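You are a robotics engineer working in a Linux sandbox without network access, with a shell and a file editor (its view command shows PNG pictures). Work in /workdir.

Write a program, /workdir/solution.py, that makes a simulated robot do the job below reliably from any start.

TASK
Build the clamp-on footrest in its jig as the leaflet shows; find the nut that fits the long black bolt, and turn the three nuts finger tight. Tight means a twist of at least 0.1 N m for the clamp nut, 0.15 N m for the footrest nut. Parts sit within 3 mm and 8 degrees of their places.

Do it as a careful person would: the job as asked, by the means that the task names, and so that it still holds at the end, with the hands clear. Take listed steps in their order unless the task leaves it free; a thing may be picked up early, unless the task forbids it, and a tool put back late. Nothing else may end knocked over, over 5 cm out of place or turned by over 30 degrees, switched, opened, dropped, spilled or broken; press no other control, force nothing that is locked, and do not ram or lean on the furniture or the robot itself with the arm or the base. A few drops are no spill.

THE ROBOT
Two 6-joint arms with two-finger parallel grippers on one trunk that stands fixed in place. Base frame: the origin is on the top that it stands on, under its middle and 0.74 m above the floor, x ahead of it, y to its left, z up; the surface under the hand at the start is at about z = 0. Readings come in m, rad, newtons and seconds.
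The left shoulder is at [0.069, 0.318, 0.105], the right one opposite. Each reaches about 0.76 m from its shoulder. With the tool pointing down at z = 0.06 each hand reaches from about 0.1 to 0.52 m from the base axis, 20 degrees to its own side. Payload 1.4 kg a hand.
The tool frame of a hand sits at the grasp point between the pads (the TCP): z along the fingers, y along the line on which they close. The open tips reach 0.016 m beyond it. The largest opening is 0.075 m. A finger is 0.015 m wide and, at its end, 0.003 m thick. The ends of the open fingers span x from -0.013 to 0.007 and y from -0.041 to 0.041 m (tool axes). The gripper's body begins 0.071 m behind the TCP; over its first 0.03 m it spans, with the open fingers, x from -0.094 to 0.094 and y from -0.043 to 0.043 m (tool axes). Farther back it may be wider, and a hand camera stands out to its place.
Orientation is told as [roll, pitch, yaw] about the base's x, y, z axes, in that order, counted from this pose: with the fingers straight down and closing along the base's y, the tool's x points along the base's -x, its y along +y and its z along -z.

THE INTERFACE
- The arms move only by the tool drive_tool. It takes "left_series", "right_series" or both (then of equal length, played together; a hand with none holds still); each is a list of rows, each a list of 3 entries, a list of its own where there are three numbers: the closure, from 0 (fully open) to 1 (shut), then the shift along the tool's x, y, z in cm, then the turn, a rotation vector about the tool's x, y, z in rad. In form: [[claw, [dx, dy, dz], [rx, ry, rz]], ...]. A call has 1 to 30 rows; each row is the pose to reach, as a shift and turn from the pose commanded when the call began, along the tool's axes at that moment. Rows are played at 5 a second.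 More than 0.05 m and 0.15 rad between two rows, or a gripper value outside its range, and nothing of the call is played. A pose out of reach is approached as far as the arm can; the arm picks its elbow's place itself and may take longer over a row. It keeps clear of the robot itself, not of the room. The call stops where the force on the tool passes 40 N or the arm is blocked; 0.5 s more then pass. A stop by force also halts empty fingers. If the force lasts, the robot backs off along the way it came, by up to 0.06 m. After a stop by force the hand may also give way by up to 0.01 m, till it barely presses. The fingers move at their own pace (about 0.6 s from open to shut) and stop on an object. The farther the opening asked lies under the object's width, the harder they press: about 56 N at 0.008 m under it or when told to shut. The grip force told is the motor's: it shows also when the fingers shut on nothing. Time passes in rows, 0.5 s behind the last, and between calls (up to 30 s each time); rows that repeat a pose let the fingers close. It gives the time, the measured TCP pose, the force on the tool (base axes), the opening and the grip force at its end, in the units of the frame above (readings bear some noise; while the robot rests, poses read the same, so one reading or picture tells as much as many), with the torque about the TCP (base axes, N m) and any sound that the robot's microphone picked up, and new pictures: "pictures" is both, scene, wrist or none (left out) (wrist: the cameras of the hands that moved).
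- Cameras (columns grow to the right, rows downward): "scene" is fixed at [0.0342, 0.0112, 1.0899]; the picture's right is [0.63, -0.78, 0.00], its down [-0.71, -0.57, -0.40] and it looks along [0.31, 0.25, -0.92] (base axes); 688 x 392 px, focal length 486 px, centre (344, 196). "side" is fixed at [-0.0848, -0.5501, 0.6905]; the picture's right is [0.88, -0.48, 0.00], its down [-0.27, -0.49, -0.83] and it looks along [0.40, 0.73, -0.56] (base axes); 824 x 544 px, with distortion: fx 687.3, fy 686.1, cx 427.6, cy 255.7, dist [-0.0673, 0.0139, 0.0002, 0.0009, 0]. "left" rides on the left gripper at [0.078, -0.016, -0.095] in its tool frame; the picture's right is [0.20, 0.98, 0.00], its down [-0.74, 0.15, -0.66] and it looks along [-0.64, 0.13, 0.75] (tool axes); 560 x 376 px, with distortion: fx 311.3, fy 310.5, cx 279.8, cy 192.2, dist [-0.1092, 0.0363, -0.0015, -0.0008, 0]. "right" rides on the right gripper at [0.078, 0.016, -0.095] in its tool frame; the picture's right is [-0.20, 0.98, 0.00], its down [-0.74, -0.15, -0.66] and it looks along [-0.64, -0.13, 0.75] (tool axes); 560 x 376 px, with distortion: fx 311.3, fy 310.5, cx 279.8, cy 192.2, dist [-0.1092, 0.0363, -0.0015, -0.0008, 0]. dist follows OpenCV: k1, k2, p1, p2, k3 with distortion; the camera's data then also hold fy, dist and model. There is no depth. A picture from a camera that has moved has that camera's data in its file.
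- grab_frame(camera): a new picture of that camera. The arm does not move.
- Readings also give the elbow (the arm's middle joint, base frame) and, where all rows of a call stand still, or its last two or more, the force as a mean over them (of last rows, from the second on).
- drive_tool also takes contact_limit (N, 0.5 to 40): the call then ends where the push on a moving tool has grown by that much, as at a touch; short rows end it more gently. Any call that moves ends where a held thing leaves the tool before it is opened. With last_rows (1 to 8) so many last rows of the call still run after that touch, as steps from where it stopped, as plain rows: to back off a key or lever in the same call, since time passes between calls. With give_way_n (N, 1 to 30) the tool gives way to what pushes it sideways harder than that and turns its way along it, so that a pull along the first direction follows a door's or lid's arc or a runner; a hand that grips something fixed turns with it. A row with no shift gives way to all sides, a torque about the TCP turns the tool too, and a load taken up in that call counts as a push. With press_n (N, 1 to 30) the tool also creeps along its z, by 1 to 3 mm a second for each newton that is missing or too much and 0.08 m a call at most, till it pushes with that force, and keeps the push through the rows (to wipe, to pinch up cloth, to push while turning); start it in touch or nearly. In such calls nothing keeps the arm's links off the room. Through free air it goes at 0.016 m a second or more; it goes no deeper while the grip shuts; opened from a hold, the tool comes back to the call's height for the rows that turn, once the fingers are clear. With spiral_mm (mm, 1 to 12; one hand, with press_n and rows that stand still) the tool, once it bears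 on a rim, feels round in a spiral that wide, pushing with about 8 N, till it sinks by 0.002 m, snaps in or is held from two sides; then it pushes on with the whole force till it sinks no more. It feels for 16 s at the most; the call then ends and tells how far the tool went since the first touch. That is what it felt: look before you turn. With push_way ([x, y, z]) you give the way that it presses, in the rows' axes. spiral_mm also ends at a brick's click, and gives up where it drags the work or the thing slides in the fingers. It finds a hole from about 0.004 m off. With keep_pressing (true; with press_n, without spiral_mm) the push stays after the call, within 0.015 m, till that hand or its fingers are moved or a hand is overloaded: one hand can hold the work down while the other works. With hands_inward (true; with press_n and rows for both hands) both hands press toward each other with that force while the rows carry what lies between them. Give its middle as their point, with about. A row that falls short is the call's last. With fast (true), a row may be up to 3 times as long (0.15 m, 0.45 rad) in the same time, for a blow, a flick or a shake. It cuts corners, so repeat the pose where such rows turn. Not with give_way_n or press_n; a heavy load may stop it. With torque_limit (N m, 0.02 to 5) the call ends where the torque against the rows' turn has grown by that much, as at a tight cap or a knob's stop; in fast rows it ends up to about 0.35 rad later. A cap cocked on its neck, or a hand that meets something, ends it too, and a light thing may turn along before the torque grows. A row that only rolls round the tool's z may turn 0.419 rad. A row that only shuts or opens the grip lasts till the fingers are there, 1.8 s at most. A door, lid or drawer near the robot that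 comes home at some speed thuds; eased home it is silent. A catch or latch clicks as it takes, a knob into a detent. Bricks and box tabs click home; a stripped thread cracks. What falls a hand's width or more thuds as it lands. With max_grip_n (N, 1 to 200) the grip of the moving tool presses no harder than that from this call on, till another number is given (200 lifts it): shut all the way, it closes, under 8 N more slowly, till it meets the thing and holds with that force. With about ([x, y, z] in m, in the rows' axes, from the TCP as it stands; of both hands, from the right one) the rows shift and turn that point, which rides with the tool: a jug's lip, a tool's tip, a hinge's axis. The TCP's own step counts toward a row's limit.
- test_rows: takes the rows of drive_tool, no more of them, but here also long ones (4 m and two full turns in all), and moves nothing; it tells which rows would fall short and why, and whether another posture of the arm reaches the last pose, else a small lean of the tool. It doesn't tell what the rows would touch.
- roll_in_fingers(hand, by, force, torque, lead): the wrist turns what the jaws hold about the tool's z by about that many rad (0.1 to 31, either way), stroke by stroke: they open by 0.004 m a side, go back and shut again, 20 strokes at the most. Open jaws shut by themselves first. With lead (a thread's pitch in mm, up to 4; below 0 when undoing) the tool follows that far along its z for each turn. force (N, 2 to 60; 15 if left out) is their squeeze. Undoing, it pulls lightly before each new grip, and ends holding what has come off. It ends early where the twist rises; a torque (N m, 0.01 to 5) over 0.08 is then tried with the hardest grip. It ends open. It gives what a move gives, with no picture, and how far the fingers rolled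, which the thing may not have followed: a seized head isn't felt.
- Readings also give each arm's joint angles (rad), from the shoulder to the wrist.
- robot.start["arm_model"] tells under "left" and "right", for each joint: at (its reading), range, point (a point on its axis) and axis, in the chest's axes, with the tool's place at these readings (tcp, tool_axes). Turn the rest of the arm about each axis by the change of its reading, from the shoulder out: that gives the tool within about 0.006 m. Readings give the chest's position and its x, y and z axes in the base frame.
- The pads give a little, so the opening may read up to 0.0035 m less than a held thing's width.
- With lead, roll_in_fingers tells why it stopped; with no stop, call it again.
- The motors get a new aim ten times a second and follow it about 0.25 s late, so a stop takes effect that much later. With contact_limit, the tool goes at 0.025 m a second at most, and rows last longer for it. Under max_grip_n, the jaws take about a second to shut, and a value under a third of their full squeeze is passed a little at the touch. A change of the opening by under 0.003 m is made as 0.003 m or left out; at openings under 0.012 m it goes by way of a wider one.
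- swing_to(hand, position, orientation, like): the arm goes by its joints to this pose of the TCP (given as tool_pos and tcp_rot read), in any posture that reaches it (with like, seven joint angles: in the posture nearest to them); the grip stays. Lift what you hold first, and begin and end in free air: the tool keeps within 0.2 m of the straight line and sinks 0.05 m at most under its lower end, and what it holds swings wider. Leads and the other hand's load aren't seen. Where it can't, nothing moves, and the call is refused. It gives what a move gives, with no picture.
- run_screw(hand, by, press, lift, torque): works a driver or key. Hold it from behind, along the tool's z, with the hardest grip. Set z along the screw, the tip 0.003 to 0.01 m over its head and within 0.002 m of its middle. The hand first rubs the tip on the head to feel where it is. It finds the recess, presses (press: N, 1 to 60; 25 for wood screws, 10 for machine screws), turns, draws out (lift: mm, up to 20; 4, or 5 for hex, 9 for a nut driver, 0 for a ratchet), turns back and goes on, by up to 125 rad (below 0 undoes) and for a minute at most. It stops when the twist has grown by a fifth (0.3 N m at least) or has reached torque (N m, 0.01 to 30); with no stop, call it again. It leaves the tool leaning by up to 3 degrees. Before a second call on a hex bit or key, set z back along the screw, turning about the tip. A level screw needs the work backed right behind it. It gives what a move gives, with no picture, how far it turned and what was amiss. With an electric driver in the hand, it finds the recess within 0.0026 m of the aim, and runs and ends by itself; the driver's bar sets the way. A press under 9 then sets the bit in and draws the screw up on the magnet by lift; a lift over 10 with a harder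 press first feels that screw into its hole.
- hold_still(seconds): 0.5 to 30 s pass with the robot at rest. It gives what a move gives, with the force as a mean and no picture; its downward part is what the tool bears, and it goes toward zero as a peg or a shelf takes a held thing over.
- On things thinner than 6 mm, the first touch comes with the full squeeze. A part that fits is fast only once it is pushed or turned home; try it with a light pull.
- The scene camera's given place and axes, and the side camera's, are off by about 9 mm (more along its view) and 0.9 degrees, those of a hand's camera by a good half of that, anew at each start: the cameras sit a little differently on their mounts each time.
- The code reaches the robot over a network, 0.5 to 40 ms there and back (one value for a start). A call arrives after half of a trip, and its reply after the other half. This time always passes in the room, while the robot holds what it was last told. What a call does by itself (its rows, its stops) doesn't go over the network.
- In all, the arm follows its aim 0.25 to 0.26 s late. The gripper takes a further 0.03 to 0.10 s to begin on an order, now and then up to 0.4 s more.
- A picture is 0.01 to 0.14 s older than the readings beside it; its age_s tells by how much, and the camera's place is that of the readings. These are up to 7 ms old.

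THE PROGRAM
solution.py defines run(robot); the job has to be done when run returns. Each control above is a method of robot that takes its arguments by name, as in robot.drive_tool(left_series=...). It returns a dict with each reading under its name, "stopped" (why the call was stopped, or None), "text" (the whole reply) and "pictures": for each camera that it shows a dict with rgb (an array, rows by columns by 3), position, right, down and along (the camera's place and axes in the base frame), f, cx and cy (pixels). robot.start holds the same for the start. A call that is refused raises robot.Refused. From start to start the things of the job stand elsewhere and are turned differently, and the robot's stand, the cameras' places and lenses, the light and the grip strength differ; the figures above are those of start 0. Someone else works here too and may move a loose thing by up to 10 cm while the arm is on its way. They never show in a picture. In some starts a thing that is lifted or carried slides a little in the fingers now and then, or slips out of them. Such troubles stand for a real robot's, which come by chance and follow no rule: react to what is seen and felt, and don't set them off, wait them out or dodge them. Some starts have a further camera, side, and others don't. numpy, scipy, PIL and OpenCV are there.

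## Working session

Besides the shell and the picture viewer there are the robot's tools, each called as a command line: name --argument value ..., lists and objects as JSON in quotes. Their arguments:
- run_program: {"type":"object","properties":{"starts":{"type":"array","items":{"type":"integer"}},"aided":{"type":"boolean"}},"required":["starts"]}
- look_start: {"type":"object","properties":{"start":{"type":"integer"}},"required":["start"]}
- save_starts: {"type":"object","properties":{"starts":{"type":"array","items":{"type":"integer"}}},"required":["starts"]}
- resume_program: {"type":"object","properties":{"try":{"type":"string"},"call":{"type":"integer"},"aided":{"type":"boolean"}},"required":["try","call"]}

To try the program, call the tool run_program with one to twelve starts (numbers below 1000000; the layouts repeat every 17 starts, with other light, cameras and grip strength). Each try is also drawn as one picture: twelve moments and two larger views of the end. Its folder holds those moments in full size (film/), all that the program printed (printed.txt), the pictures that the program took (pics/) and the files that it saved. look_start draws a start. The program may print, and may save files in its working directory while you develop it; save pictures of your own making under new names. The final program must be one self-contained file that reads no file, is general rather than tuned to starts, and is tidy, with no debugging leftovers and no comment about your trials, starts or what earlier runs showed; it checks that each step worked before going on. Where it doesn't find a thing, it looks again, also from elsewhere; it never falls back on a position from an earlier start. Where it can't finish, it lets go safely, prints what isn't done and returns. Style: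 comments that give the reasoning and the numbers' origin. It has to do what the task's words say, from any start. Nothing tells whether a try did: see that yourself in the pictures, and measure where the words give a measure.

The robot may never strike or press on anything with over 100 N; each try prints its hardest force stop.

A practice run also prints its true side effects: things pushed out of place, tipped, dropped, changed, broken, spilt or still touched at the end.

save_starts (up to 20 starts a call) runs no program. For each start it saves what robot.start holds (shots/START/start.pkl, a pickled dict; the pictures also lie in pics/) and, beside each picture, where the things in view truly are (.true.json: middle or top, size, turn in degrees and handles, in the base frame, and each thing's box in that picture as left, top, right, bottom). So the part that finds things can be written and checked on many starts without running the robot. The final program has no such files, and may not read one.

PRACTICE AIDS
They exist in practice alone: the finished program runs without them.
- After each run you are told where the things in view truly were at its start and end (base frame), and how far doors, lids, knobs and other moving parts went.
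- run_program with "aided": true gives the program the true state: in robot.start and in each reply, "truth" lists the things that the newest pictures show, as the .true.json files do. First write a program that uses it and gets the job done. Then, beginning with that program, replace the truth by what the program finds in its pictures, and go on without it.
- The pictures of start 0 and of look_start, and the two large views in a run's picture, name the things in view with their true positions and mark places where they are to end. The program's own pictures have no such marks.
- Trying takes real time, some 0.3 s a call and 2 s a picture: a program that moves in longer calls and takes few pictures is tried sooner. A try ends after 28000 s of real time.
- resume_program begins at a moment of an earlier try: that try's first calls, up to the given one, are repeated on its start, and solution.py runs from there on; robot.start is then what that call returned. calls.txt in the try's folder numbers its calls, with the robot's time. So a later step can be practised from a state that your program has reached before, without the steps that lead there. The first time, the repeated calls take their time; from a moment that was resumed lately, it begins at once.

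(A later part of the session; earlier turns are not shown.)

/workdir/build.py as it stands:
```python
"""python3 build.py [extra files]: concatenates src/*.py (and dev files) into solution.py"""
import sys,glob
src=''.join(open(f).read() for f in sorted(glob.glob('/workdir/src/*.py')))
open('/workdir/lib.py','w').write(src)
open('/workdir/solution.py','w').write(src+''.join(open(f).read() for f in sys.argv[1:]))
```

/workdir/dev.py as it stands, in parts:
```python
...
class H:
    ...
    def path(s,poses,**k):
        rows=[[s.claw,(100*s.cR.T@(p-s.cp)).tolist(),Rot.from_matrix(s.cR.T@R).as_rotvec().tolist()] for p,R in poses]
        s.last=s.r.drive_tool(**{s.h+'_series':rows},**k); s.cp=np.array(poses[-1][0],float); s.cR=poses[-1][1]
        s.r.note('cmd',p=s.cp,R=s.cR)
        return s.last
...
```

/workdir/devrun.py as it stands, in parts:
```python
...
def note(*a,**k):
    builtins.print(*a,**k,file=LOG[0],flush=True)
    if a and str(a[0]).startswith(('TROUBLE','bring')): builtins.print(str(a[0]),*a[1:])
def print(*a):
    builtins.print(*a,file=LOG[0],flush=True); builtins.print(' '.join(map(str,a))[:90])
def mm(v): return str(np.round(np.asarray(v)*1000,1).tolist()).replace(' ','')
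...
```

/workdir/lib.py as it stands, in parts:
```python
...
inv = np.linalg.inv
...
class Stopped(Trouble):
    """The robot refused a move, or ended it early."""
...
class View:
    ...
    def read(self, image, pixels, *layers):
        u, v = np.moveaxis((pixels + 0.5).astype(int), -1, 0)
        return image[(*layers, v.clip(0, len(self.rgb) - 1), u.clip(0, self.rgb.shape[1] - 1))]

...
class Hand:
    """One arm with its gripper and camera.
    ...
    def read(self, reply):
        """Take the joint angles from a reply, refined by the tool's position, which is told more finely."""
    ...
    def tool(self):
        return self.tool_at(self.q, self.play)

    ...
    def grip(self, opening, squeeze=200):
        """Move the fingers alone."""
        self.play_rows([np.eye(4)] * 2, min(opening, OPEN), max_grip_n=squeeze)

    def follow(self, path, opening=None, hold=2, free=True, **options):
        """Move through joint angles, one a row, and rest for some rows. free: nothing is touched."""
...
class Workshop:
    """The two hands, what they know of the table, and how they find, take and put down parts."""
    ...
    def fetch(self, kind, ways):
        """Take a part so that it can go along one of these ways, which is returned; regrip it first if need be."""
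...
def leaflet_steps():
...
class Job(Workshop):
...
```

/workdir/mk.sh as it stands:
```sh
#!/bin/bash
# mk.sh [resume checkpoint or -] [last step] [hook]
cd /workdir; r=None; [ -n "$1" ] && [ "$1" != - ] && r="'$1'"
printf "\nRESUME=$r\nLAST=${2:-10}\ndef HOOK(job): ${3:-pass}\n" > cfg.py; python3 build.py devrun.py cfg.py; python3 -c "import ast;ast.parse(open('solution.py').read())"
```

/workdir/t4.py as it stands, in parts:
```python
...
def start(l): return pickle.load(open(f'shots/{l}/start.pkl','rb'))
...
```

```bash
cd /workdir; cat >> devrun.py <<'EOF'

def DROPS(job,groups=((0,3,6,9),(1,4,7),(2,5,8)),fs=(0,.5,.85,1)):
    """practice only: opens the fingers on the way to the jig, to try the recovery"""
    import re
    rng=np.random.default_rng(int(abs(job.robot.start['left_tool_pos'][0])*1e4)+int(abs(job.robot.start['right_tool_pos'][1])*1e4))
    todo={i:rng.choice(fs) for i in groups[rng.integers(len(groups))]}
    order=leaflet_steps(); h=job.hand; now=[None]
    install=Job.install; follow=Hand.follow; fetch=Workshop.fetch
    Job.tighten=lambda s,steps: None
    def fetch2(s,kind,ways):
        r=fetch(s,kind,ways); now[0]=s._i; return r
    def install2(s,step):
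        s._i=next(i for i,o in enumerate(order) if o.kind==step.kind and np.allclose(o.seat,step.seat)); now[0]=None
        return install(s,step)
    def follow2(s,path,*a,**k):
        if s.held and now[0] in todo and len(np.atleast_2d(path))>3:
            f=todo.pop(now[0]); path=np.atleast_2d(path); follow(s,path[:max(1,int(f*len(path)))],*a,**k)
            s.grip(s.width+.008); s.grip(0); print('DROP',s.held.kind,f,mm((s.tool@s.held.T)[:3,3]),'jig',mm((inv(job.jig.T)@s.tool@s.held.T)[:2,3]))
            raise Stopped('test drop')
        return follow(s,path,*a,**k)
    Job.install=install2; Hand.follow=follow2; Workshop.fetch=fetch2
EOF
python3 - <<'EOF'
s=open('/workdir/devrun.py').read()
s=s.replace("""    if a and str(a[0]).startswith(('TROUBLE','bring')): builtins.print(str(a[0]),*a[1:])""","""    if a and str(a[0]).startswith(('TROUBLE',)): builtins.print(str(a[0]),*a[1:])""")
s=s.replace("""builtins.print(' '.join(map(str,a))[:90])""","""t=' '.join(map(str,a))[:90]
    if t not in SAID[-1:] and 'test drop' not in t: builtins.print(t)
    SAID.append(t)""").replace("LOG=[]","LOG=[]; SAID=[]")
s=s.replace("flush=True); t=","flush=True); t=")
open('/workdir/devrun.py','w').write(s)
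EOF
sed -n 1,16p devrun.py; ./mk.sh - 10 "DROPS(job)"
```

```text
import sys,time,pickle,os,traceback,builtins; sys.path.insert(0,'/workdir')
import dev
LOG=[]; SAID=[]
def note(*a,**k):
    builtins.print(*a,**k,file=LOG[0],flush=True)
    if a and str(a[0]).startswith(('TROUBLE',)): builtins.print(str(a[0]),*a[1:])
def print(*a):
    builtins.print(*a,file=LOG[0],flush=True); t=' '.join(map(str,a))[:90]
    if t not in SAID[-1:] and 'test drop' not in t: builtins.print(t)
    SAID.append(t)
def mm(v): return str(np.round(np.asarray(v)*1000,1).tolist()).replace(' ','')
def run(robot):
    LOG[:]=[open('notes.txt','w')]
    robot=dev.Log(robot); np.set_printoptions(suppress=True,linewidth=200)
```

run_program --starts '[137,138,140,142,143,144,146,147,148,150]' --aided true

```text
start 137: the program ran to its end; ended at 1631 s after 668 calls; force stops 0; side effects: ic speedo bezel was pushed out of place; ic fuel bezel was pushed out of place; picture: runs/031_start137/film.png
truly, at the start (base frame, m): clamp u-bolt middle [0.233, 0.585, 0.033], turned -90.0 degrees; long black footrest bolt middle [0.11, 0.542, 0.053], turned -129.0 degrees; crash bar tube middle [0.45, 0.552, 0.014], turned -168.0 degrees; clamp saddle middle [0.327, 0.663, 0.007], turned -71.0 degrees; footrest bracket middle [0.233, 0.436, 0.013], turned -88.0 degrees; footrest rubber middle [0.407, 0.654, 0.036], turned 130.0 degrees; footrest washer middle [0.456, 0.351, 0.002], turned -81.0 degrees; clamp nut middle [0.355, 0.2, 0.006], turned 100.0 degrees; clamp nut middle [0.186, 0.241, 0.006], turned 103.0 degrees; footrest nut middle [0.151, 0.398, 0.007], turned -30.0 degrees; leaflet middle [0.607, -0.155, 0.133], turned -90.0 degrees; friction plate middle [0.408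, -0.535, 0.012], turned -90.0 degrees; warning bulb middle [0.223, -0.066, 0.016], turned -90.0 degrees; large bezel middle [0.343, 0.015, 0.007], turned -90.0 degrees; speedometer middle [0.25, 0.01, 0.013], turned -90.0 degrees; oversize nut middle [0.313, 0.305, 0.008], turned -50.0 degrees
truly, at the end (base frame, m): clamp u-bolt middle [0.347, 0.46, 0.042], turned -90.0 degrees; long black footrest bolt middle [0.348, 0.388, 0.099], turned -154.0 degrees; crash bar tube middle [0.45, 0.552, 0.014], turned -168.0 degrees; clamp saddle middle [0.327, 0.663, 0.007], turned -71.0 degrees; footrest bracket middle [0.233, 0.436, 0.013], turned -88.0 degrees; footrest rubber middle [0.407, 0.654, 0.036], turned 130.0 degrees; footrest washer middle [0.456, 0.351, 0.002], turned -81.0 degrees; clamp nut middle [0.355, 0.2, 0.006], turned 100.0 degrees; clamp nut middle [0.186, 0.241, 0.006], turned 103.0 degrees; footrest nut middle [0.151, 0.398, 0.007], turned -30.0 degrees; friction plate middle [0.275, -0.535, 0.012], turned -90.0 degrees; small bezel middle [0.188, 0.542, 0.007], turned -64.0 degrees; friction plate middle [0.408, -0.535, 0.012], turned -90.0 degrees; lifter plate middle [0.138, -0.646, 0.013], turned -90.0 degrees; oversize nut middle [0.313, 0.305, 0.008], turned -50.0 degrees; undersize nut middle [0.313, 0.245, 0.007], turned -70.0 degrees
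truly, parts that move: light switch rocker turns from -7 (shut) to 7 (open) degrees: 7 at the start, 7 to 7 on the way, 7 at the end
DROP U-bolt 1.0 [347.7,461.6,67.5] jig [-0.8,29.4]
TROUBLE dropped at [344.6,461.3,126.3]
Trouble: the U-bolt is out of reach
Trouble: the left hand has come down on something
Trouble: the U-bolt has moved
Trouble: the fingers missed the U-bolt: they read 0.0 mm
Trouble: the left hand has come down on something
FAILED U-bolt given up after 8 tries

start 138: the program ran to its end; ended at 969 s after 363 calls; force stops 0; side effects: none; picture: runs/031_start138/film.png
truly, at the start (base frame, m): clamp u-bolt middle [0.233, 0.285, 0.033], turned -90.0 degrees; long black footrest bolt middle [0.251, 0.389, 0.053], turned -72.0 degrees; crash bar tube middle [0.416, 0.323, 0.014], turned -4.0 degrees; clamp saddle middle [0.466, 0.082, 0.007], turned -88.0 degrees; footrest bracket middle [0.231, 0.045, 0.009], turned -79.0 degrees; footrest rubber middle [0.177, 0.221, 0.036], turned -83.0 degrees; footrest washer middle [0.435, -0.028, 0.002], turned -62.0 degrees; clamp nut middle [0.274, 0.21, 0.006], turned 7.0 degrees; clamp nut middle [0.165, -0.003, 0.006], turned 143.0 degrees; footrest nut middle [0.434, -0.106, 0.007], turned 32.0 degrees; large bezel middle [0.343, -0.285, 0.007], turned -90.0 degrees; small bezel middle [0.338, -0.203, 0.007], turned -90.0 degrees; speedometer middle [0.25, -0.29, 0.013], turned -90.0 degrees; fuel gauge middle [0.25, -0.211, 0.013], turned -90.0 degrees; warning bulb middle [0.223, -0.366, 0.016], turned -90.0 degrees; warning bulb middle [0.223, -0.408, 0.016], turned -90.0 degrees
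truly, at the end (base frame, m): clamp u-bolt middle [0.348, 0.16, 0.042], turned -90.0 degrees; long black footrest bolt middle [0.348, 0.088, 0.099], turned 152.0 degrees; crash bar tube middle [0.506, 0.329, 0.014], turned -2.0 degrees; clamp saddle middle [0.466, 0.082, 0.007], turned -88.0 degrees; footrest bracket middle [0.231, 0.045, 0.009], turned -79.0 degrees; footrest rubber middle [0.177, 0.221, 0.036], turned -83.0 degrees; footrest washer middle [0.435, -0.028, 0.002], turned -62.0 degrees; clamp nut middle [0.274, 0.21, 0.006], turned 7.0 degrees; clamp nut middle [0.165, -0.003, 0.006], turned 143.0 degrees; footrest nut middle [0.434, -0.106, 0.007], turned 32.0 degrees; warning bulb middle [0.223, -0.45, 0.016], turned -90.0 degrees; warning bulb middle [0.223, -0.408, 0.016], turned -90.0 degrees; warning bulb middle [0.223, -0.366, 0.016], turned -90.0 degrees; speedometer middle [0.25, -0.29, 0.013], turned -90.0 degrees; large bezel middle [0.343, -0.285, 0.007], turned -90.0 degrees; fuel gauge middle [0.25, -0.211, 0.013], turned -90.0 degrees
truly, parts that move: light switch rocker turns from -7 (shut) to 7 (open) degrees: 7 at the start, 7 to 7 on the way, 7 at the end
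DROP tube 0.0 [413.9,326.3,49.5] jig [66.4,192.4]
TROUBLE dropped at [415.3,345.6,58.3]
Trouble: the tube is out of reach
FAILED tube given up after 8 tries

start 140: the program ran to its end; ended at 1781 s after 783 calls; force stops 0; side effects: none; picture: runs/031_start140/film.png
truly, at the start (base frame, m): clamp u-bolt middle [0.233, 0.285, 0.033], turned -90.0 degrees; long black footrest bolt middle [0.363, 0.369, 0.053], turned -113.0 degrees; crash bar tube middle [0.13, 0.135, 0.014], turned 4.0 degrees; clamp saddle middle [0.433, 0.28, 0.007], turned 56.0 degrees; footrest bracket middle [0.231, 0.159, 0.012], turned -84.0 degrees; footrest rubber middle [0.471, 0.101, 0.036], turned 73.0 degrees; footrest washer middle [0.466, 0.011, 0.002], turned -81.0 degrees; clamp nut middle [0.329, -0.124, 0.006], turned -173.0 degrees; clamp nut middle [0.149, -0.02, 0.006], turned 33.0 degrees; footrest nut middle [0.257, -0.051, 0.007], turned -105.0 degrees; large bezel middle [0.343, -0.285, 0.007], turned -90.0 degrees; small bezel middle [0.338, -0.203, 0.007], turned -90.0 degrees; speedometer middle [0.25, -0.29, 0.013], turned -90.0 degrees; fuel gauge middle [0.25, -0.211, 0.013], turned -90.0 degrees; warning bulb middle [0.223, -0.366, 0.016], turned -90.0 degrees; warning bulb middle [0.223, -0.408, 0.016], turned -90.0 degrees
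truly, at the end (base frame, m): clamp u-bolt middle [0.348, 0.16, 0.042], turned -89.0 degrees; long black footrest bolt middle [0.348, 0.088, 0.099], turned -90.0 degrees; crash bar tube middle [0.325, 0.157, 0.04], turned 89.0 degrees; clamp saddle middle [0.433, 0.28, 0.007], turned 56.0 degrees; footrest bracket middle [0.231, 0.159, 0.012], turned -84.0 degrees; footrest rubber middle [0.471, 0.101, 0.036], turned 73.0 degrees; footrest washer middle [0.466, 0.011, 0.002], turned -81.0 degrees; clamp nut middle [0.329, -0.124, 0.006], turned -173.0 degrees; clamp nut middle [0.149, -0.02, 0.006], turned 33.0 degrees; footrest nut middle [0.257, -0.051, 0.007], turned -105.0 degrees; warning bulb middle [0.223, -0.45, 0.016], turned -90.0 degrees; warning bulb middle [0.223, -0.408, 0.016], turned -90.0 degrees; warning bulb middle [0.223, -0.366, 0.016], turned -90.0 degrees; speedometer middle [0.25, -0.29, 0.013], turned -90.0 degrees; large bezel middle [0.343, -0.285, 0.007], turned -90.0 degrees; fuel gauge middle [0.25, -0.211, 0.013], turned -90.0 degrees
DROP tube 1.0 [353.3,158.1,113.6] jig [2.9,27.2]
TROUBLE dropped at [372.7,158.2,121.7]
Trouble: no tube is to be seen
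FAILED tube given up after 8 tries

start 142: the program ran to its end; ended at 401 s after 168 calls; force stops 0; side effects: none; picture: runs/031_start142/film.png
truly, at the start (base frame, m): clamp u-bolt middle [0.233, 0.285, 0.033], turned -90.0 degrees; long black footrest bolt middle [0.24, 0.382, 0.053], turned -120.0 degrees; crash bar tube middle [0.418, 0.356, 0.014], turned -76.0 degrees; clamp saddle middle [0.141, 0.199, 0.007], turned -100.0 degrees; footrest bracket middle [0.251, 0.161, 0.011], turned -86.0 degrees; footrest rubber middle [0.459, 0.082, 0.036], turned 153.0 degrees; footrest washer middle [0.375, 0.016, 0.002], turned -87.0 degrees; clamp nut middle [0.164, 0.34, 0.006], turned 40.0 degrees; clamp nut middle [0.247, 0.008, 0.006], turned 46.0 degrees; footrest nut middle [0.454, -0.05, 0.007], turned -17.0 degrees; large bezel middle [0.343, -0.285, 0.007], turned -90.0 degrees; small bezel middle [0.338, -0.203, 0.007], turned -90.0 degrees; speedometer middle [0.25, -0.29, 0.013], turned -90.0 degrees; fuel gauge middle [0.25, -0.211, 0.013], turned -90.0 degrees; warning bulb middle [0.223, -0.366, 0.016], turned -90.0 degrees; warning bulb middle [0.223, -0.408, 0.016], turned -90.0 degrees
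truly, at the end (base frame, m): clamp u-bolt middle [0.233, 0.285, 0.033], turned -90.0 degrees; long black footrest bolt middle [0.238, 0.381, 0.053], turned -69.0 degrees; crash bar tube middle [0.418, 0.356, 0.014], turned -76.0 degrees; clamp saddle middle [0.141, 0.199, 0.007], turned -100.0 degrees; footrest bracket middle [0.251, 0.161, 0.011], turned -86.0 degrees; footrest rubber middle [0.459, 0.082, 0.036], turned 153.0 degrees; footrest washer middle [0.375, 0.016, 0.002], turned -87.0 degrees; clamp nut middle [0.164, 0.34, 0.006], turned 40.0 degrees; clamp nut middle [0.247, 0.008, 0.006], turned 46.0 degrees; footrest nut middle [0.454, -0.05, 0.007], turned -17.0 degrees; warning bulb middle [0.223, -0.45, 0.016], turned -90.0 degrees; warning bulb middle [0.223, -0.408, 0.016], turned -90.0 degrees; warning bulb middle [0.223, -0.366, 0.016], turned -90.0 degrees; speedometer middle [0.25, -0.29, 0.013], turned -90.0 degrees; large bezel middle [0.343, -0.285, 0.007], turned -90.0 degrees; fuel gauge middle [0.25, -0.211, 0.013], turned -90.0 degrees
DROP bolt 1.0 [345.6,85.4,91.5] jig [-4.2,-44.7]
Trouble: the left hand has come down on something
FAILED bolt given up after 8 tries
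Trouble: the left hand has come down on something

start 143: the program ran to its end; ended at 1093 s after 485 calls; force stops 0; side effects: none; picture: runs/031_start143/film.png
truly, at the start (base frame, m): clamp u-bolt middle [0.233, 0.585, 0.033], turned -90.0 degrees; long black footrest bolt middle [0.19, 0.564, 0.053], turned -81.0 degrees; crash bar tube middle [0.123, 0.575, 0.014], turned -177.0 degrees; clamp saddle middle [0.15, 0.468, 0.007], turned -82.0 degrees; footrest bracket middle [0.241, 0.318, 0.003], turned -94.0 degrees; footrest rubber middle [0.461, 0.526, 0.036], turned 162.0 degrees; footrest washer middle [0.47, 0.308, 0.002], turned -119.0 degrees; clamp nut middle [0.268, 0.172, 0.006], turned -163.0 degrees; clamp nut middle [0.394, 0.168, 0.006], turned 97.0 degrees; footrest nut middle [0.451, 0.24, 0.007], turned -169.0 degrees; oversize nut middle [0.313, 0.305, 0.008], turned -50.0 degrees; undersize nut middle [0.313, 0.245, 0.007], turned -70.0 degrees; small bezel middle [0.338, 0.097, 0.007], turned -90.0 degrees; leaflet middle [0.607, -0.155, 0.133], turned -90.0 degrees; warning bulb middle [0.223, -0.15, 0.016], turned -90.0 degrees; friction plate middle [0.408, -0.535, 0.012], turned -90.0 degrees
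truly, at the end (base frame, m): clamp u-bolt middle [0.233, 0.582, 0.034], turned -90.0 degrees; long black footrest bolt middle [0.348, 0.388, 0.099], turned -29.0 degrees; crash bar tube middle [0.123, 0.575, 0.014], turned -177.0 degrees; clamp saddle middle [0.15, 0.468, 0.007], turned -82.0 degrees; footrest bracket middle [0.241, 0.318, 0.003], turned -94.0 degrees; footrest rubber middle [0.461, 0.526, 0.036], turned 162.0 degrees; footrest washer middle [0.47, 0.308, 0.002], turned -119.0 degrees; clamp nut middle [0.268, 0.172, 0.006], turned -163.0 degrees; clamp nut middle [0.394, 0.168, 0.006], turned 97.0 degrees; footrest nut middle [0.451, 0.24, 0.007], turned -169.0 degrees; friction plate middle [0.275, -0.535, 0.012], turned -90.0 degrees; friction plate middle [0.142, -0.535, 0.012], turned -90.0 degrees; friction plate middle [0.408, -0.535, 0.012], turned -90.0 degrees; lifter plate middle [0.138, -0.646, 0.013], turned -90.0 degrees; oversize nut middle [0.313, 0.305, 0.008], turned -50.0 degrees; undersize nut middle [0.313, 0.245, 0.007], turned -70.0 degrees
DROP U-bolt 0.0 [235.0,583.7,45.7] jig [-116.0,149.6]
TROUBLE dropped at [232.6,584.7,105.1]
Trouble: something is in the fingers' way at the U-bolt
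Trouble: the fingers missed the U-bolt: they read 0.0 mm
Trouble: the U-bolt has moved
Trouble: the left hand has come down on something
Trouble: something is in the fingers' way at the U-bolt
FAILED U-bolt given up after 8 tries

start 144: the program ran to its end; ended at 2045 s after 795 calls; force stops 0; side effects: ic fuel bezel tipped; ic fuel bezel was pushed out of place; picture: runs/031_start144/film.png
truly, at the start (base frame, m): clamp u-bolt middle [0.233, 0.285, 0.033], turned -90.0 degrees; long black footrest bolt middle [0.2, 0.35, 0.053], turned -104.0 degrees; crash bar tube middle [0.462, 0.234, 0.014], turned -175.0 degrees; clamp saddle middle [0.323, 0.368, 0.007], turned 6.0 degrees; footrest bracket middle [0.229, 0.13, 0.013], turned -99.0 degrees; footrest rubber middle [0.465, 0.381, 0.036], turned 129.0 degrees; footrest washer middle [0.475, -0.014, 0.002], turned -97.0 degrees; clamp nut middle [0.269, 0.236, 0.006], turned -27.0 degrees; clamp nut middle [0.258, -0.056, 0.006], turned 112.0 degrees; footrest nut middle [0.482, 0.13, 0.007], turned -38.0 degrees; large bezel middle [0.343, -0.285, 0.007], turned -90.0 degrees; small bezel middle [0.338, -0.203, 0.007], turned -90.0 degrees; speedometer middle [0.25, -0.29, 0.013], turned -90.0 degrees; fuel gauge middle [0.25, -0.211, 0.013], turned -90.0 degrees; leaflet middle [0.607, -0.455, 0.133], turned -90.0 degrees; undersize nut middle [0.313, -0.055, 0.007], turned -70.0 degrees
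truly, at the end (base frame, m): 
truly, parts that move: door lever turns from 0 (shut) to 40 (open) degrees: -0 at the start, -0 to -0 on the way, -0 at the end
DROP U-bolt 1.0 [350.4,160.3,70.2] jig [1.2,28.9]
TROUBLE dropped at [347.2,160.6,129.1]
Trouble: the U-bolt has moved
Trouble: the fingers missed the U-bolt: they read 0.0 mm
Trouble: the fingers missed the U-bolt: they read 55.7 mm
Trouble: the right hand has come down on something
FAILED U-bolt given up after 8 tries

start 146: the program ran to its end; ended at 2816 s after 1172 calls; force stops 0; side effects: none; picture: runs/031_start146/film.png
truly, at the start (base frame, m): clamp u-bolt middle [0.183, 0.235, 0.033], turned -90.0 degrees; long black footrest bolt middle [0.268, 0.298, 0.053], turned -87.0 degrees; crash bar tube middle [0.073, 0.109, 0.014], turned -127.0 degrees; clamp saddle middle [0.354, 0.31, 0.007], turned 133.0 degrees; footrest bracket middle [0.178, 0.052, 0.012], turned -108.0 degrees; footrest rubber middle [0.33, 0.172, 0.036], turned 145.0 degrees; footrest washer middle [0.336, -0.104, 0.002], turned -88.0 degrees; clamp nut middle [0.27, 0.199, 0.006], turned 162.0 degrees; clamp nut middle [0.156, -0.092, 0.006], turned -141.0 degrees; footrest nut middle [0.457, -0.151, 0.007], turned -95.0 degrees; large bezel middle [0.293, -0.335, 0.007], turned -90.0 degrees; small bezel middle [0.288, -0.253, 0.007], turned -90.0 degrees; leaflet middle [0.518, 0.148, 0.133], turned -92.0 degrees; speedometer middle [0.2, -0.34, 0.013], turned -90.0 degrees; undersize nut middle [0.263, -0.105, 0.007], turned -70.0 degrees; leaflet middle [0.557, -0.505, 0.133], turned -90.0 degrees
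truly, at the end (base frame, m): clamp u-bolt middle [0.298, 0.11, 0.042], turned -91.0 degrees; long black footrest bolt middle [0.298, 0.038, 0.099], turned -150.0 degrees; crash bar tube middle [0.299, 0.11, 0.034], turned -90.0 degrees; clamp saddle middle [0.298, 0.11, 0.049], turned 89.0 degrees; footrest bracket middle [0.298, 0.083, 0.059], turned -91.0 degrees; footrest rubber middle [0.298, 0.038, 0.098], turned 29.0 degrees; footrest washer middle [0.336, -0.104, 0.002], turned -88.0 degrees; clamp nut middle [0.298, 0.091, 0.074], turned 64.0 degrees; clamp nut middle [0.299, 0.129, 0.074], turned 153.0 degrees; footrest nut middle [0.457, -0.151, 0.007], turned -95.0 degrees; warning bulb middle [0.173, -0.5, 0.016], turned -90.0 degrees; warning bulb middle [0.173, -0.458, 0.016], turned -90.0 degrees; warning bulb middle [0.173, -0.416, 0.016], turned -90.0 degrees; speedometer middle [0.2, -0.34, 0.013], turned -90.0 degrees; large bezel middle [0.293, -0.335, 0.007], turned -90.0 degrees; small bezel middle [0.288, -0.253, 0.007], turned -90.0 degrees
truly, parts that move: door lever turns from 0 (shut) to 40 (open) degrees: -0 at the start, -0 to -0 on the way, -0 at the end
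DROP U-bolt 0.5 [228.6,198.3,91.8] jig [-70.8,118.5]
TROUBLE dropped at [226.1,197.9,150.6]
DROP bracket 0.5 [248.9,52.1,134.6] jig [-50.0,-27.6]
TROUBLE dropped at [250.5,63.1,149.0]
DROP rubber 1.0 [299.6,35.7,187.9] jig [0.7,-43.8]
TROUBLE dropped at [297.7,39.2,234.8]
Trouble: no rubber is to be seen
FAILED rubber given up after 8 tries

start 147: the program ran to its end; ended at 3102 s after 2678 calls; force stops 0; side effects: fr tight was pushed out of place; picture: runs/031_start147/film.png
truly, at the start (base frame, m): clamp u-bolt middle [0.233, 0.285, 0.033], turned -90.0 degrees; long black footrest bolt middle [0.19, 0.361, 0.053], turned -107.0 degrees; crash bar tube middle [0.119, 0.081, 0.014], turned -28.0 degrees; clamp saddle middle [0.468, 0.18, 0.007], turned -72.0 degrees; footrest bracket middle [0.242, 0.046, 0.009], turned -76.0 degrees; footrest rubber middle [0.285, 0.376, 0.036], turned 148.0 degrees; footrest washer middle [0.417, -0.033, 0.002], turned -103.0 degrees; clamp nut middle [0.194, 0.201, 0.006], turned -80.0 degrees; clamp nut middle [0.286, -0.14, 0.006], turned -169.0 degrees; footrest nut middle [0.2, -0.052, 0.007], turned -62.0 degrees; large bezel middle [0.343, -0.285, 0.007], turned -90.0 degrees; small bezel middle [0.338, -0.203, 0.007], turned -90.0 degrees; speedometer middle [0.25, -0.29, 0.013], turned -90.0 degrees; fuel gauge middle [0.25, -0.211, 0.013], turned -90.0 degrees; leaflet middle [0.607, -0.455, 0.133], turned -90.0 degrees; undersize nut middle [0.313, -0.055, 0.007], turned -70.0 degrees
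truly, at the end (base frame, m): clamp u-bolt middle [0.348, 0.16, 0.042], turned -89.0 degrees; long black footrest bolt middle [0.348, 0.088, 0.099], turned -30.0 degrees; crash bar tube middle [0.348, 0.16, 0.034], turned 90.0 degrees; clamp saddle middle [0.348, 0.16, 0.049], turned -90.0 degrees; footrest bracket middle [0.348, 0.133, 0.059], turned -90.0 degrees; footrest rubber middle [0.285, 0.376, 0.036], turned 148.0 degrees; footrest washer middle [0.417, -0.033, 0.002], turned -103.0 degrees; clamp nut middle [0.348, 0.141, 0.074], turned -107.0 degrees; clamp nut middle [0.327, 0.183, 0.02], turned 58.0 degrees; footrest nut middle [0.2, -0.052, 0.007], turned -62.0 degrees; warning bulb middle [0.223, -0.366, 0.016], turned -90.0 degrees; speedometer middle [0.217, -0.279, 0.013], turned -86.0 degrees; large bezel middle [0.343, -0.285, 0.007], turned -90.0 degrees; fuel gauge middle [0.25, -0.211, 0.013], turned -90.0 degrees; small bezel middle [0.338, -0.203, 0.007], turned -90.0 degrees; leaflet middle [0.607, -0.455, 0.133], turned -90.0 degrees
truly, parts that move: door lever turns from 0 (shut) to 40 (open) degrees: -0 at the start, -0 to -0 on the way, -0 at the end
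DROP bolt 0.85 [353.5,95.5,130.7] jig [5.9,-36.3]
TROUBLE dropped at [346.1,98.4,208.1]
Trouble: the bolt is out of reach
DROP saddle 0.0 [457.6,181.4,25.1] jig [108.8,51.1]
TROUBLE dropped at [454.9,180.1,46.3]
Trouble: the bracket has moved
DROP clamp nut 0.85 [351.6,171.2,168.3] jig [3.0,39.4]
TROUBLE dropped at [351.4,171.7,195.2]
Trouble: the clamp nut is not in its seat
Trouble: the clamp nut has moved
Trouble: the clamp nut is out of reach
Trouble: the clamp nut has moved
Trouble: the fingers missed the clamp nut: they read 0.0 mm
FAILED clamp nut given up after 8 tries

start 148: the program ran to its end; ended at 1945 s after 948 calls; force stops 0; side effects: none; picture: runs/031_start148/film.png
truly, at the start (base frame, m): clamp u-bolt middle [0.233, 0.285, 0.033], turned -90.0 degrees; long black footrest bolt middle [0.277, 0.351, 0.053], turned -89.0 degrees; crash bar tube middle [0.231, 0.226, 0.014], turned 94.0 degrees; clamp saddle middle [0.081, 0.172, 0.007], turned -135.0 degrees; footrest bracket middle [0.204, 0.071, 0.01], turned -79.0 degrees; footrest rubber middle [0.347, 0.347, 0.036], turned 85.0 degrees; footrest washer middle [0.398, -0.054, 0.002], turned -90.0 degrees; clamp nut middle [0.321, -0.133, 0.006], turned -18.0 degrees; clamp nut middle [0.406, -0.13, 0.006], turned 10.0 degrees; footrest nut middle [0.447, -0.05, 0.007], turned 163.0 degrees; large bezel middle [0.343, -0.285, 0.007], turned -90.0 degrees; small bezel middle [0.338, -0.203, 0.007], turned -90.0 degrees; speedometer middle [0.25, -0.29, 0.013], turned -90.0 degrees; fuel gauge middle [0.25, -0.211, 0.013], turned -90.0 degrees; warning bulb middle [0.223, -0.366, 0.016], turned -90.0 degrees; warning bulb middle [0.223, -0.408, 0.016], turned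 -90.0 degrees
truly, at the end (base frame, m): clamp u-bolt middle [0.348, 0.161, 0.042], turned -91.0 degrees; long black footrest bolt middle [0.348, 0.088, 0.099], turned 145.0 degrees; crash bar tube middle [0.349, 0.16, 0.034], turned 90.0 degrees; clamp saddle middle [0.348, 0.16, 0.049], turned -90.0 degrees; footrest bracket middle [0.349, 0.133, 0.059], turned -90.0 degrees; footrest rubber middle [0.348, 0.088, 0.098], turned -105.0 degrees; footrest washer middle [0.348, 0.088, 0.135], turned -1.0 degrees; clamp nut middle [0.348, 0.142, 0.075], turned -29.0 degrees; clamp nut middle [0.349, 0.18, 0.074], turned -29.0 degrees; footrest nut middle [0.348, 0.088, 0.155], turned 108.0 degrees; warning bulb middle [0.223, -0.408, 0.016], turned -90.0 degrees; warning bulb middle [0.223, -0.366, 0.016], turned -90.0 degrees; speedometer middle [0.25, -0.29, 0.013], turned -90.0 degrees; large bezel middle [0.343, -0.285, 0.007], turned -90.0 degrees; fuel gauge middle [0.25, -0.211, 0.013], turned -90.0 degrees; small bezel middle [0.338, -0.203, 0.007], turned -90.0 degrees
DROP U-bolt 0.5 [287.4,245.9,92.1] jig [-59.1,112.9]
TROUBLE dropped at [284.8,245.8,150.8]
DROP bracket 0.0 [201.3,74.4,48.0] jig [-143.9,-59.3]
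TROUBLE dropped at [193.6,58.8,65.8]
DROP rubber 0.0 [345.6,346.9,45.2] jig [-1.8,214.3]
DONE

start 150: the program ran to its end; ended at 1836 s after 811 calls; force stops 0; side effects: none; picture: runs/031_start150/film.png
truly, at the start (base frame, m): clamp u-bolt middle [0.233, 0.385, 0.033], turned -90.0 degrees; long black footrest bolt middle [0.128, 0.44, 0.053], turned -114.0 degrees; crash bar tube middle [0.279, 0.323, 0.014], turned 96.0 degrees; clamp saddle middle [0.454, 0.169, 0.007], turned 159.0 degrees; footrest bracket middle [0.239, 0.134, 0.008], turned -94.0 degrees; footrest rubber middle [0.333, 0.448, 0.036], turned -110.0 degrees; footrest washer middle [0.382, 0.051, 0.002], turned -86.0 degrees; clamp nut middle [0.115, 0.165, 0.006], turned 88.0 degrees; clamp nut middle [0.314, -0.027, 0.006], turned 33.0 degrees; footrest nut middle [0.448, 0.069, 0.007], turned 66.0 degrees; large bezel middle [0.343, -0.185, 0.007], turned -90.0 degrees; warning bulb middle [0.223, -0.308, 0.016], turned -90.0 degrees; warning bulb middle [0.223, -0.266, 0.016], turned -90.0 degrees; leaflet middle [0.607, -0.355, 0.133], turned -90.0 degrees; speedometer middle [0.25, -0.19, 0.013], turned -90.0 degrees; leaflet middle [0.613, 0.222, 0.133], turned -93.0 degrees
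truly, at the end (base frame, m): clamp u-bolt middle [0.348, 0.258, 0.043], turned -90.0 degrees; long black footrest bolt middle [0.348, 0.188, 0.099], turned -152.0 degrees; crash bar tube middle [0.352, 0.259, 0.041], turned 91.0 degrees; clamp saddle middle [0.454, 0.169, 0.007], turned 159.0 degrees; footrest bracket middle [0.239, 0.134, 0.008], turned -94.0 degrees; footrest rubber middle [0.333, 0.448, 0.036], turned -110.0 degrees; footrest washer middle [0.382, 0.051, 0.002], turned -86.0 degrees; clamp nut middle [0.115, 0.165, 0.006], turned 88.0 degrees; clamp nut middle [0.314, -0.027, 0.006], turned 33.0 degrees; footrest nut middle [0.448, 0.069, 0.007], turned 66.0 degrees; warning bulb middle [0.223, -0.308, 0.016], turned -90.0 degrees; warning bulb middle [0.223, -0.266, 0.016], turned -90.0 degrees; friction plate middle [0.275, -0.735, 0.012], turned -90.0 degrees; speedometer middle [0.25, -0.19, 0.013], turned -90.0 degrees; friction plate middle [0.142, -0.735, 0.012], turned -90.0 degrees; large bezel middle [0.343, -0.185, 0.007], turned -90.0 degrees
truly, parts that move: door lever turns from 0 (shut) to 40 (open) degrees: -0 at the start, -0 to -0 on the way, -0 at the end
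DROP tube 1.0 [348.9,260.1,113.2] jig [0.9,28.2]
TROUBLE dropped at [367.8,260.1,121.9]
Trouble: no tube is to be seen
FAILED tube given up after 8 tries
```

```bash
cd /workdir; for s in 142 143; do echo == $s; grep -A28 DROP runs/031_start$s/notes.txt | cut -c1-170; done; echo == 147;  grep -A22 "DROP clamp" runs/031_start147/notes.txt | cut -c1-170; sed -n '/^def jig_shape/,/^def finger_shape/p' src/b_shapes.py
```

```text
== 142
DROP bolt 1.0 [345.6,85.4,91.5] jig [-4.2,-44.7]
Trouble: test drop
put down bolt [239.3,379.6,-0.0] 0.0
Trouble: the left hand has come down on something
put down bolt [239.3,379.6,-0.0] 0.0
Trouble: the left hand has come down on something
put down bolt [239.3,379.6,-0.0] 0.0
Trouble: the left hand has come down on something
put down bolt [239.3,379.6,-0.0] 0.0
Trouble: the left hand has come down on something
put down bolt [239.3,379.6,-0.0] 0.0
Trouble: the left hand has come down on something
put down bolt [239.3,379.6,-0.0] 0.0
Trouble: the left hand has come down on something
put down bolt [239.3,379.6,-0.0] 0.0
Trouble: the left hand has come down on something
FAILED bolt given up after 8 tries
put down bolt [239.3,379.6,-0.0] 0.0
Trouble: the left hand has come down on something
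put down bolt [239.3,379.6,-0.0] 0.0
 held 0.28 0.57 -3.0 -29.0
== 143
DROP U-bolt 0.0 [235.0,583.7,45.7] jig [-116.0,149.6]
Trouble: test drop
TROUBLE dropped at [232.6,584.7,105.1]
seek U-bolt 0.14 5 [('[235.1,588.9,33.5]', 0.52), ('[141.6,462.6,4.0]', 0.26), ('[287.1,754.9,4.0]', 0.25)]
inspect U-bolt 3 [0.32] U-bolt [236.0,585.0,3.0] 0.0
seek U-bolt 0.28 16 [('[142.7,464.1,4.0]', 0.32), ('[-78.7,684.0,33.5]', 0.21), ('[235.0,589.0,33.5]', 0.19)]
seek U-bolt 0.5 34 [('[342.0,11.1,4.0]', 0.54), ('[338.1,94.3,4.0]', 0.53), ('[208.6,-91.3,33.5]', 0.47)]
inspect U-bolt 3 [0.36] U-bolt [365.7,35.9,4.0] 1.57
U-bolt plan 0.37 pitch -1.1 [0.0,12.2,39.5] slant 0
 over 0.3 [-3.0,0.0,0.0]
 at [0.4,-0.4,9.3] 0.6 [0.8, 0.0, 5.5]
Trouble: something is in the fingers' way at the U-bolt
inspect U-bolt 3 [0.35] U-bolt [371.2,43.0,4.0] 1.57
U-bolt plan 1.15 pitch -1.1 [9.5,12.2,39.5] slant 0
 over 0.3 [-3.0,-3.5,0.0]
 at [-0.1,-0.9,6.2] 0.6 [1.3, -1.8, 4.4]
Trouble: something is in the fingers' way at the U-bolt
inspect U-bolt 3 [0.35] U-bolt [373.0,44.1,4.0] 1.57
U-bolt plan 1.66 pitch -1.1 [-9.5,12.2,39.5] slant 0
 over 0.29 [-5.0,-5.0,0.0]
 at [0.1,0.3,10.8] 0.6 [0.0, 2.1, 5.2]
Trouble: something is in the fingers' way at the U-bolt
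inspect U-bolt 3 [0.34] U-bolt [326.8,-7.9,4.0] 1.57
seek U-bolt 0.14 5 [('[337.7,99.4,4.0]', 0.58), ('[351.8,14.0,4.0]', 0.5), ('[315.5,102.7,33.5]', 0.44)]
inspect U-bolt 3 [0.38] U-bolt [338.1,69.6,4.0] 1.57
U-bolt plan 0.47 pitch -1.1 [0.0,12.2,48.6] slant 0
 over 0.36 [-4.0,1.0,0.0]
 at [-0.5,-1.0,1.9] 0.6 [-0.4, 0.1, 2.3]
Trouble: the fingers missed the U-bolt: they read 0.0 mm
== 147
DROP clamp nut 0.85 [351.6,171.2,168.3] jig [3.0,39.4]
Trouble: test drop
TROUBLE dropped at [351.4,171.7,195.2]
 seated clamp nut 0.65 [0.9,0.3,6.5] tilt 0.01
seek clamp nut 0.14 5 [('[348.7,27.4,7.7]', 0.76), ('[395.3,-3.3,5.5]', 0.52), ('[312.9,272.8,5.5]', 0.39)]
inspect clamp nut 3 [0.55 0.41] clamp nut [355.2,24.4,9.2] 1.84
bring left clamp nut 0.69 lean 0.70 slant 0 width 19.4
 over 0.42 [3.0,3.0,0.0]
 at [-0.3,0.1,2.0] 0.5 [-2.5, 0.7, 4.5]
 held 0.58 0.39 0.5 -0.5
put down clamp nut [176.8,44.4,4.6] 0.54
 held 0.49 0.45 0.5 -0.5
inspect clamp nut 3 [0.4  0.34] clamp nut [176.6,37.5,0.0] 0.0
clamp nut plan 0.00 pitch -0.1 [-1.7,0.0,20.5] slant 0
 over 0.54 [0.0,1.0,0.0]
 at [0.4,-1.3,1.7] 5.5 [-0.9, 2.7, -0.1]
 held 0.50 0.50 -0.5 -0.5
 sight 0.46 S [-0.4,0.4,-0.3] [-4.1,-0.5,-1.0] arm [-0.3,-0.1,-0.5] [0.2,0.9,-1.0]
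 sight 0.44  [-0.0,-0.0,0.1] [-0.3,-0.1,0.1] arm [-0.2,0.6,0.4] [-0.2,0.9,-1.1]
  miss [-1.1,-0.0,0.6]
 sight 0.44  [0.0,0.0,-0.1] [-0.4,0.0,0.6] arm [-0.0,0.8,0.6] [-0.7,0.8,-1.3]
  miss [2.2,-0.4,0.8]
 sight 0.52  [0.1,-0.0,-0.1] [-0.4,0.3,-0.2] arm [-0.2,0.7,-0.1] [-0.7,0.9,-1.4]
def jig_shape():
    solids = [box(-63.7, 63.7, -72.15, 72.15, 0, 11.8), cylinder(17.9, 11.8, 46.5, y=POST_Y, n=32),
              cylinder(18, 46.5, 54, y=POST_Y, n=6)]
    for s in (-1, 1):
        solids += [box(s * 58.4, s * 60.9, U_Y - 20, U_Y + 20, 11.8, 34),                 # a cradle's end
                   box(-8.9, 8.9, U_Y + s * 25.4, U_Y + s * 29, 11.8, 36)]                # a fork's back
        for t in (-1, 1):
            solids += [box(s * 46.1, s * 58.4, U_Y + t * 14.5, U_Y + t * 20, 11.8, 33.2),  # their sides
                       box(s * 4.3, s * 8.9, U_Y + t * 15.5, U_Y + t * 25.4, 11.8, 33.1),
                       cylinder(4.3, 11.8, 15.1, s * 56, t * 64.5, 6)]                     # a screw
    return Shape(solids, [ring(12.86, 54, y=POST_Y, n=6)], step=2.5)


def u_bolt_shape():
    rings = [apply(about("y", a), ring(4, 0, x=LEG, n=16)) + (0, 0, 23) for a in np.linspace(0, PI, 11)]
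    return Shape([cylinder(4, 60, 61, s * LEG, n=16) for s in (-1, 1)],
                 smooth=[cylinder(4, 23, 60, s * LEG, n=16) for s in (-1, 1)]
                 + [np.vstack(pair) for pair in zip(rings, rings[1:])])


def saddle_shape():
    """A block with a notch for the tube in its underside."""
    end = np.array([(x, y, z) for x, z in ((4, 14), (4, 6.3), (12.5, 0), (29.1, 0), (29.1, 14)) for y in (-11.1, 11.1)])
    return Shape([end, end * (-1, 1, 1), box(-4, 4, -11.1, 11.1, 6.3, 14)],
                 [ring(4.35, z, s * LEG) for s in (-1, 1) for z in (0, 14)], flush=True)


def rubber_shape(width=34, grooves=()):
    """It squashes to the width between the fingers."""
    squash = (1, width / 34, 1)
    return Shape([np.vstack([cylinder(16.9, 1.5, 70.5, n=32), cylinder(14.2, 0, 72, n=32)]) * squash],
                 [ring(6.8, 72) * squash], grooves=[ring(16.9, z, n=32) * squash for z in grooves])


def nut_shape(flange, corner, hole, height):
    return Shape([cylinder(flange, 0, 1.8), cylinder(corner, 1.8, height, n=6)], [ring(hole, z) for z in (0, height)], step=0.8)


def finger_shape():
```

```bash
cd /workdir; sed -n 75,211p src/d_view.py
```

```text
        k = shape.seen(inv(T)[:3, 3])
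        points = apply(T, shape.points[k])
        pixels = self.pixels(points)
        # Very near, the arm's error of a millimetre is too many pixels; a held part is free of that error.
        keep = self.shows(pixels) & (points[:, 2] > (0.03 if shape is self.load else 0.07))
        for other, S in [*screens, *self.screens]:
            back = inv(S)
            keep &= ~other.hides(back[:3, 3], apply(back, points), 0.3 * MM)
        k, points, pixels = k[keep], points[keep], pixels[keep]
        along = self.pixels(points + 1e-4 * shape.tangents[k] @ T[:3, :3].T) - pixels
        return shape.points[k], pixels, along[:, ::-1] * (-1, 1) / (norm(along, axis=1, keepdims=True) + 1e-12)

    def slopes(self, pixels, normals, offsets):
        """The picture's slope along the normals at these offsets, which are half a pixel apart."""
        steps = np.arange(offsets[0] - 1, offsets[-1] + 1.01, 0.5)
        profile = 0
        for aside in (-1.2, 0, 1.2):
            at = (pixels + aside * normals[:, ::-1] * (-1, 1))[:, None] + steps[:, None] * normals[:, None]
            profile = profile + cv2.remap(self.image, at.astype(np.float32), None, cv2.INTER_CUBIC,
                                          borderMode=cv2.BORDER_REPLICATE)
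        return norm(profile[:, 4:] - profile[:, :-4], axis=2) / 6

    def match(self, pixels, normals, reach):
        """How far along each normal the likeliest edge lies, and how much to trust it."""
        offsets = np.arange(-reach, reach + 0.01, 0.5)
        slope = self.slopes(pixels, normals, offsets)
        before, at, after = slope[:, :-2], slope[:, 1:-1], slope[:, 2:]
        merit = ((at >= before) & (at > after)) * at / (at + 4) * np.exp(-0.8 * (offsets[1:-1] / reach) ** 2)
        best = np.arange(len(pixels)), merit.argmax(1)
        a, b, c = before[best], at[best], after[best]
        offset = offsets[1:-1][best[1]] + 0.25 * np.clip((a - c) / np.minimum(a - 2 * b + c, -1e-6), -1, 1)
        return offset, (merit.max(1) > 0) * b * b / (b * b + 9)


def fit(sights, place, x, doubt, reaches, mean=None, noise=1.0):
    """Find the numbers x that lay the shapes' edges on the edges in the pictures.

    sights lists (view, shape, screens), and place(x) gives each shape's pose in its camera's frame.
    doubt is the spread of x about the mean beforehand, and noise that of an edge in pixels. Edges
    are sought within each of the reaches in turn. Returns x and the share of edges that were found.
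    """
    x = np.array(x, float)
    mean = x.copy() if mean is None else mean
    weight = np.diag(np.power(doubt, -2.0))
    found = 0
    for reach in reaches:
        poses = place(x)
        change = np.array([place(x + 1e-6 * e) - poses for e in np.eye(len(x))]) / 1e-6
        rows = []
        for i, (view, shape, screens) in enumerate(sights):
            points, pixels, normals = view.edges(shape, poses[i], screens)
            if len(points):
                at = apply(poses[i], points)
                pull = np.stack([((view.pixels(at + 1e-6 * e) - pixels) * normals).sum(1) for e in np.eye(3)], 1)
                J = np.einsum("ma,kma->mk", pull / 1e-6, apply(change[:, i], points))
                rows.append((J, *view.match(pixels, normals, reach)))
        if not rows:
            return x, 0
        J, offset, trust = map(np.concatenate, zip(*rows))
        step = np.zeros(len(x))
        for _ in range(4):      # reweighting leaves out the edges that belong to something else
            w = trust / (1 + (4 * (offset - J @ step) / reach) ** 2) / noise ** 2
            step = np.linalg.solve(J.T @ (J * w[:, None]) + weight, J.T @ (w * offset) + weight @ (mean - x))
        x += step
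        found = (trust * (abs(offset - J @ step) < 0.7)).sum() / max(len(trust), 30)
    return x, found


def locate(thing, views, doubt, reaches, others=(), pivot=None):
    """A thing's pose, refined within the doubt: shift and turn along the pivot's axes, or the base's at its middle."""
    pivot = pose(thing.centre) if pivot is None else pivot
    cameras, rest = inv([view.T for view in views]), inv(pivot) @ thing.T
    sights = [(view, thing.shape, [(other.shape, C @ other.T) for other in others if other is not thing])
              for view, C in zip(views, cameras)]
    x, _ = fit(sights, lambda x: cameras @ moved(pivot, x) @ rest, np.zeros(6), np.maximum(doubt, 1e-6), reaches, noise=2)
    return moved(pivot, x) @ rest


def measure(views, things, doubts, anchors=(), reaches=(4, 3, 2, 2), held=None, pivots=None):
    """Refine the things' poses together with the cameras', which the anchors pin down.

    Each thing has a doubt: shift and turn along the axes of its pivot, by default its own frame.
    One of them may be held, and so rides with the first camera. Returns their poses and the cameras'.
    """
    poses = np.array([thing.T for thing in [*things, *anchors]])
    pivots = np.array([thing.T for thing in things] if pivots is None else pivots).reshape(-1, 4, 4)
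    # A calibrated camera errs by about 1.5 mm and 0.006 rad, counted at what it looks at.
    spots = np.array([view.T for view in views]) @ up(0.16)
    doubt = np.r_[np.tile([1.5 * MM] * 3 + [0.006] * 3, len(views)), np.ravel(doubts)]
    rides = np.array([thing is held for thing in [*things, *anchors]])[:, None, None]
    crept = np.where(rides, np.array([view.crept for view in views])[:, None], np.eye(4))

    def unpack(x):
        x = x.reshape(-1, 6)
        cameras = moved(spots, x[:len(views)]) @ up(-0.16)
        now = np.concatenate([moved(pivots, x[len(views):]) @ inv(pivots) @ poses[:len(things)], poses[len(things):]])
        return np.where(rides, cameras[0] @ inv(views[0].T) @ now, now), cameras

    def place(x):
        now, cameras = unpack(x)
        return (inv(cameras)[:, None] @ crept @ now).reshape(-1, 4, 4)

    shapes = [thing.shape for thing in [*things, *anchors]]
    sights = [(view, shape, [(other, T) for k, (other, T) in enumerate(zip(shapes, inv(view.T) @ poses)) if k != i])
              for view in views for i, shape in enumerate(shapes)]
    x, _ = fit(sights, place, np.zeros(len(doubt)), np.maximum(doubt, 1e-6), reaches, noise=2)
    now, cameras = unpack(x)
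    return now[:len(things)], cameras


def scan(thing, views, shifts, turns=(np.eye(4),), others=(), slack=0):
    """Try the thing at these shifts (base axes) and turns (its own axes); edges may be off by the slack.

    Returns the best pose and its score: 1 if the pictures have an edge along all of its edges, 0 by chance.
    """
    best = thing.T, -1
    for turn in turns:
        T, total, count = thing.T @ turn, 0, 0
        for view in views:
            camera = inv(view.T)
            points, _, normals = view.edges(thing.shape, camera @ T,
                                            [(other.shape, camera @ other.T) for other in others if other is not thing])
            every = slice(None, None, len(points) // 120 + 1)
            points = apply(camera @ T, points[every])
            at = view.pixels(np.float32(points) + np.float32(shifts @ camera[:3, :3].T)[:, None])
            grain = (view.read(view.grains, at, np.digitize(view.focal[0] * slack / points[:, 2], (1.4, 2.8, 5.6)))
                     if slack else view.read(view.grain, at))
            agree = (grain * (normals[every] @ (1, -1j)) ** 2).real
            total, count = total + (agree * view.shows(at)).sum(1), count + len(points)
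        if count and total.max() / max(count, 40) > best[1]:
            best = pose(shifts[total.argmax()]) @ T, total.max() / max(count, 40)
    return best


def square(half, step, heights=(0,)):
    steps = np.arange(-round(half / step), round(half / step) + 1) * step
    return grid(steps, steps, heights)
```

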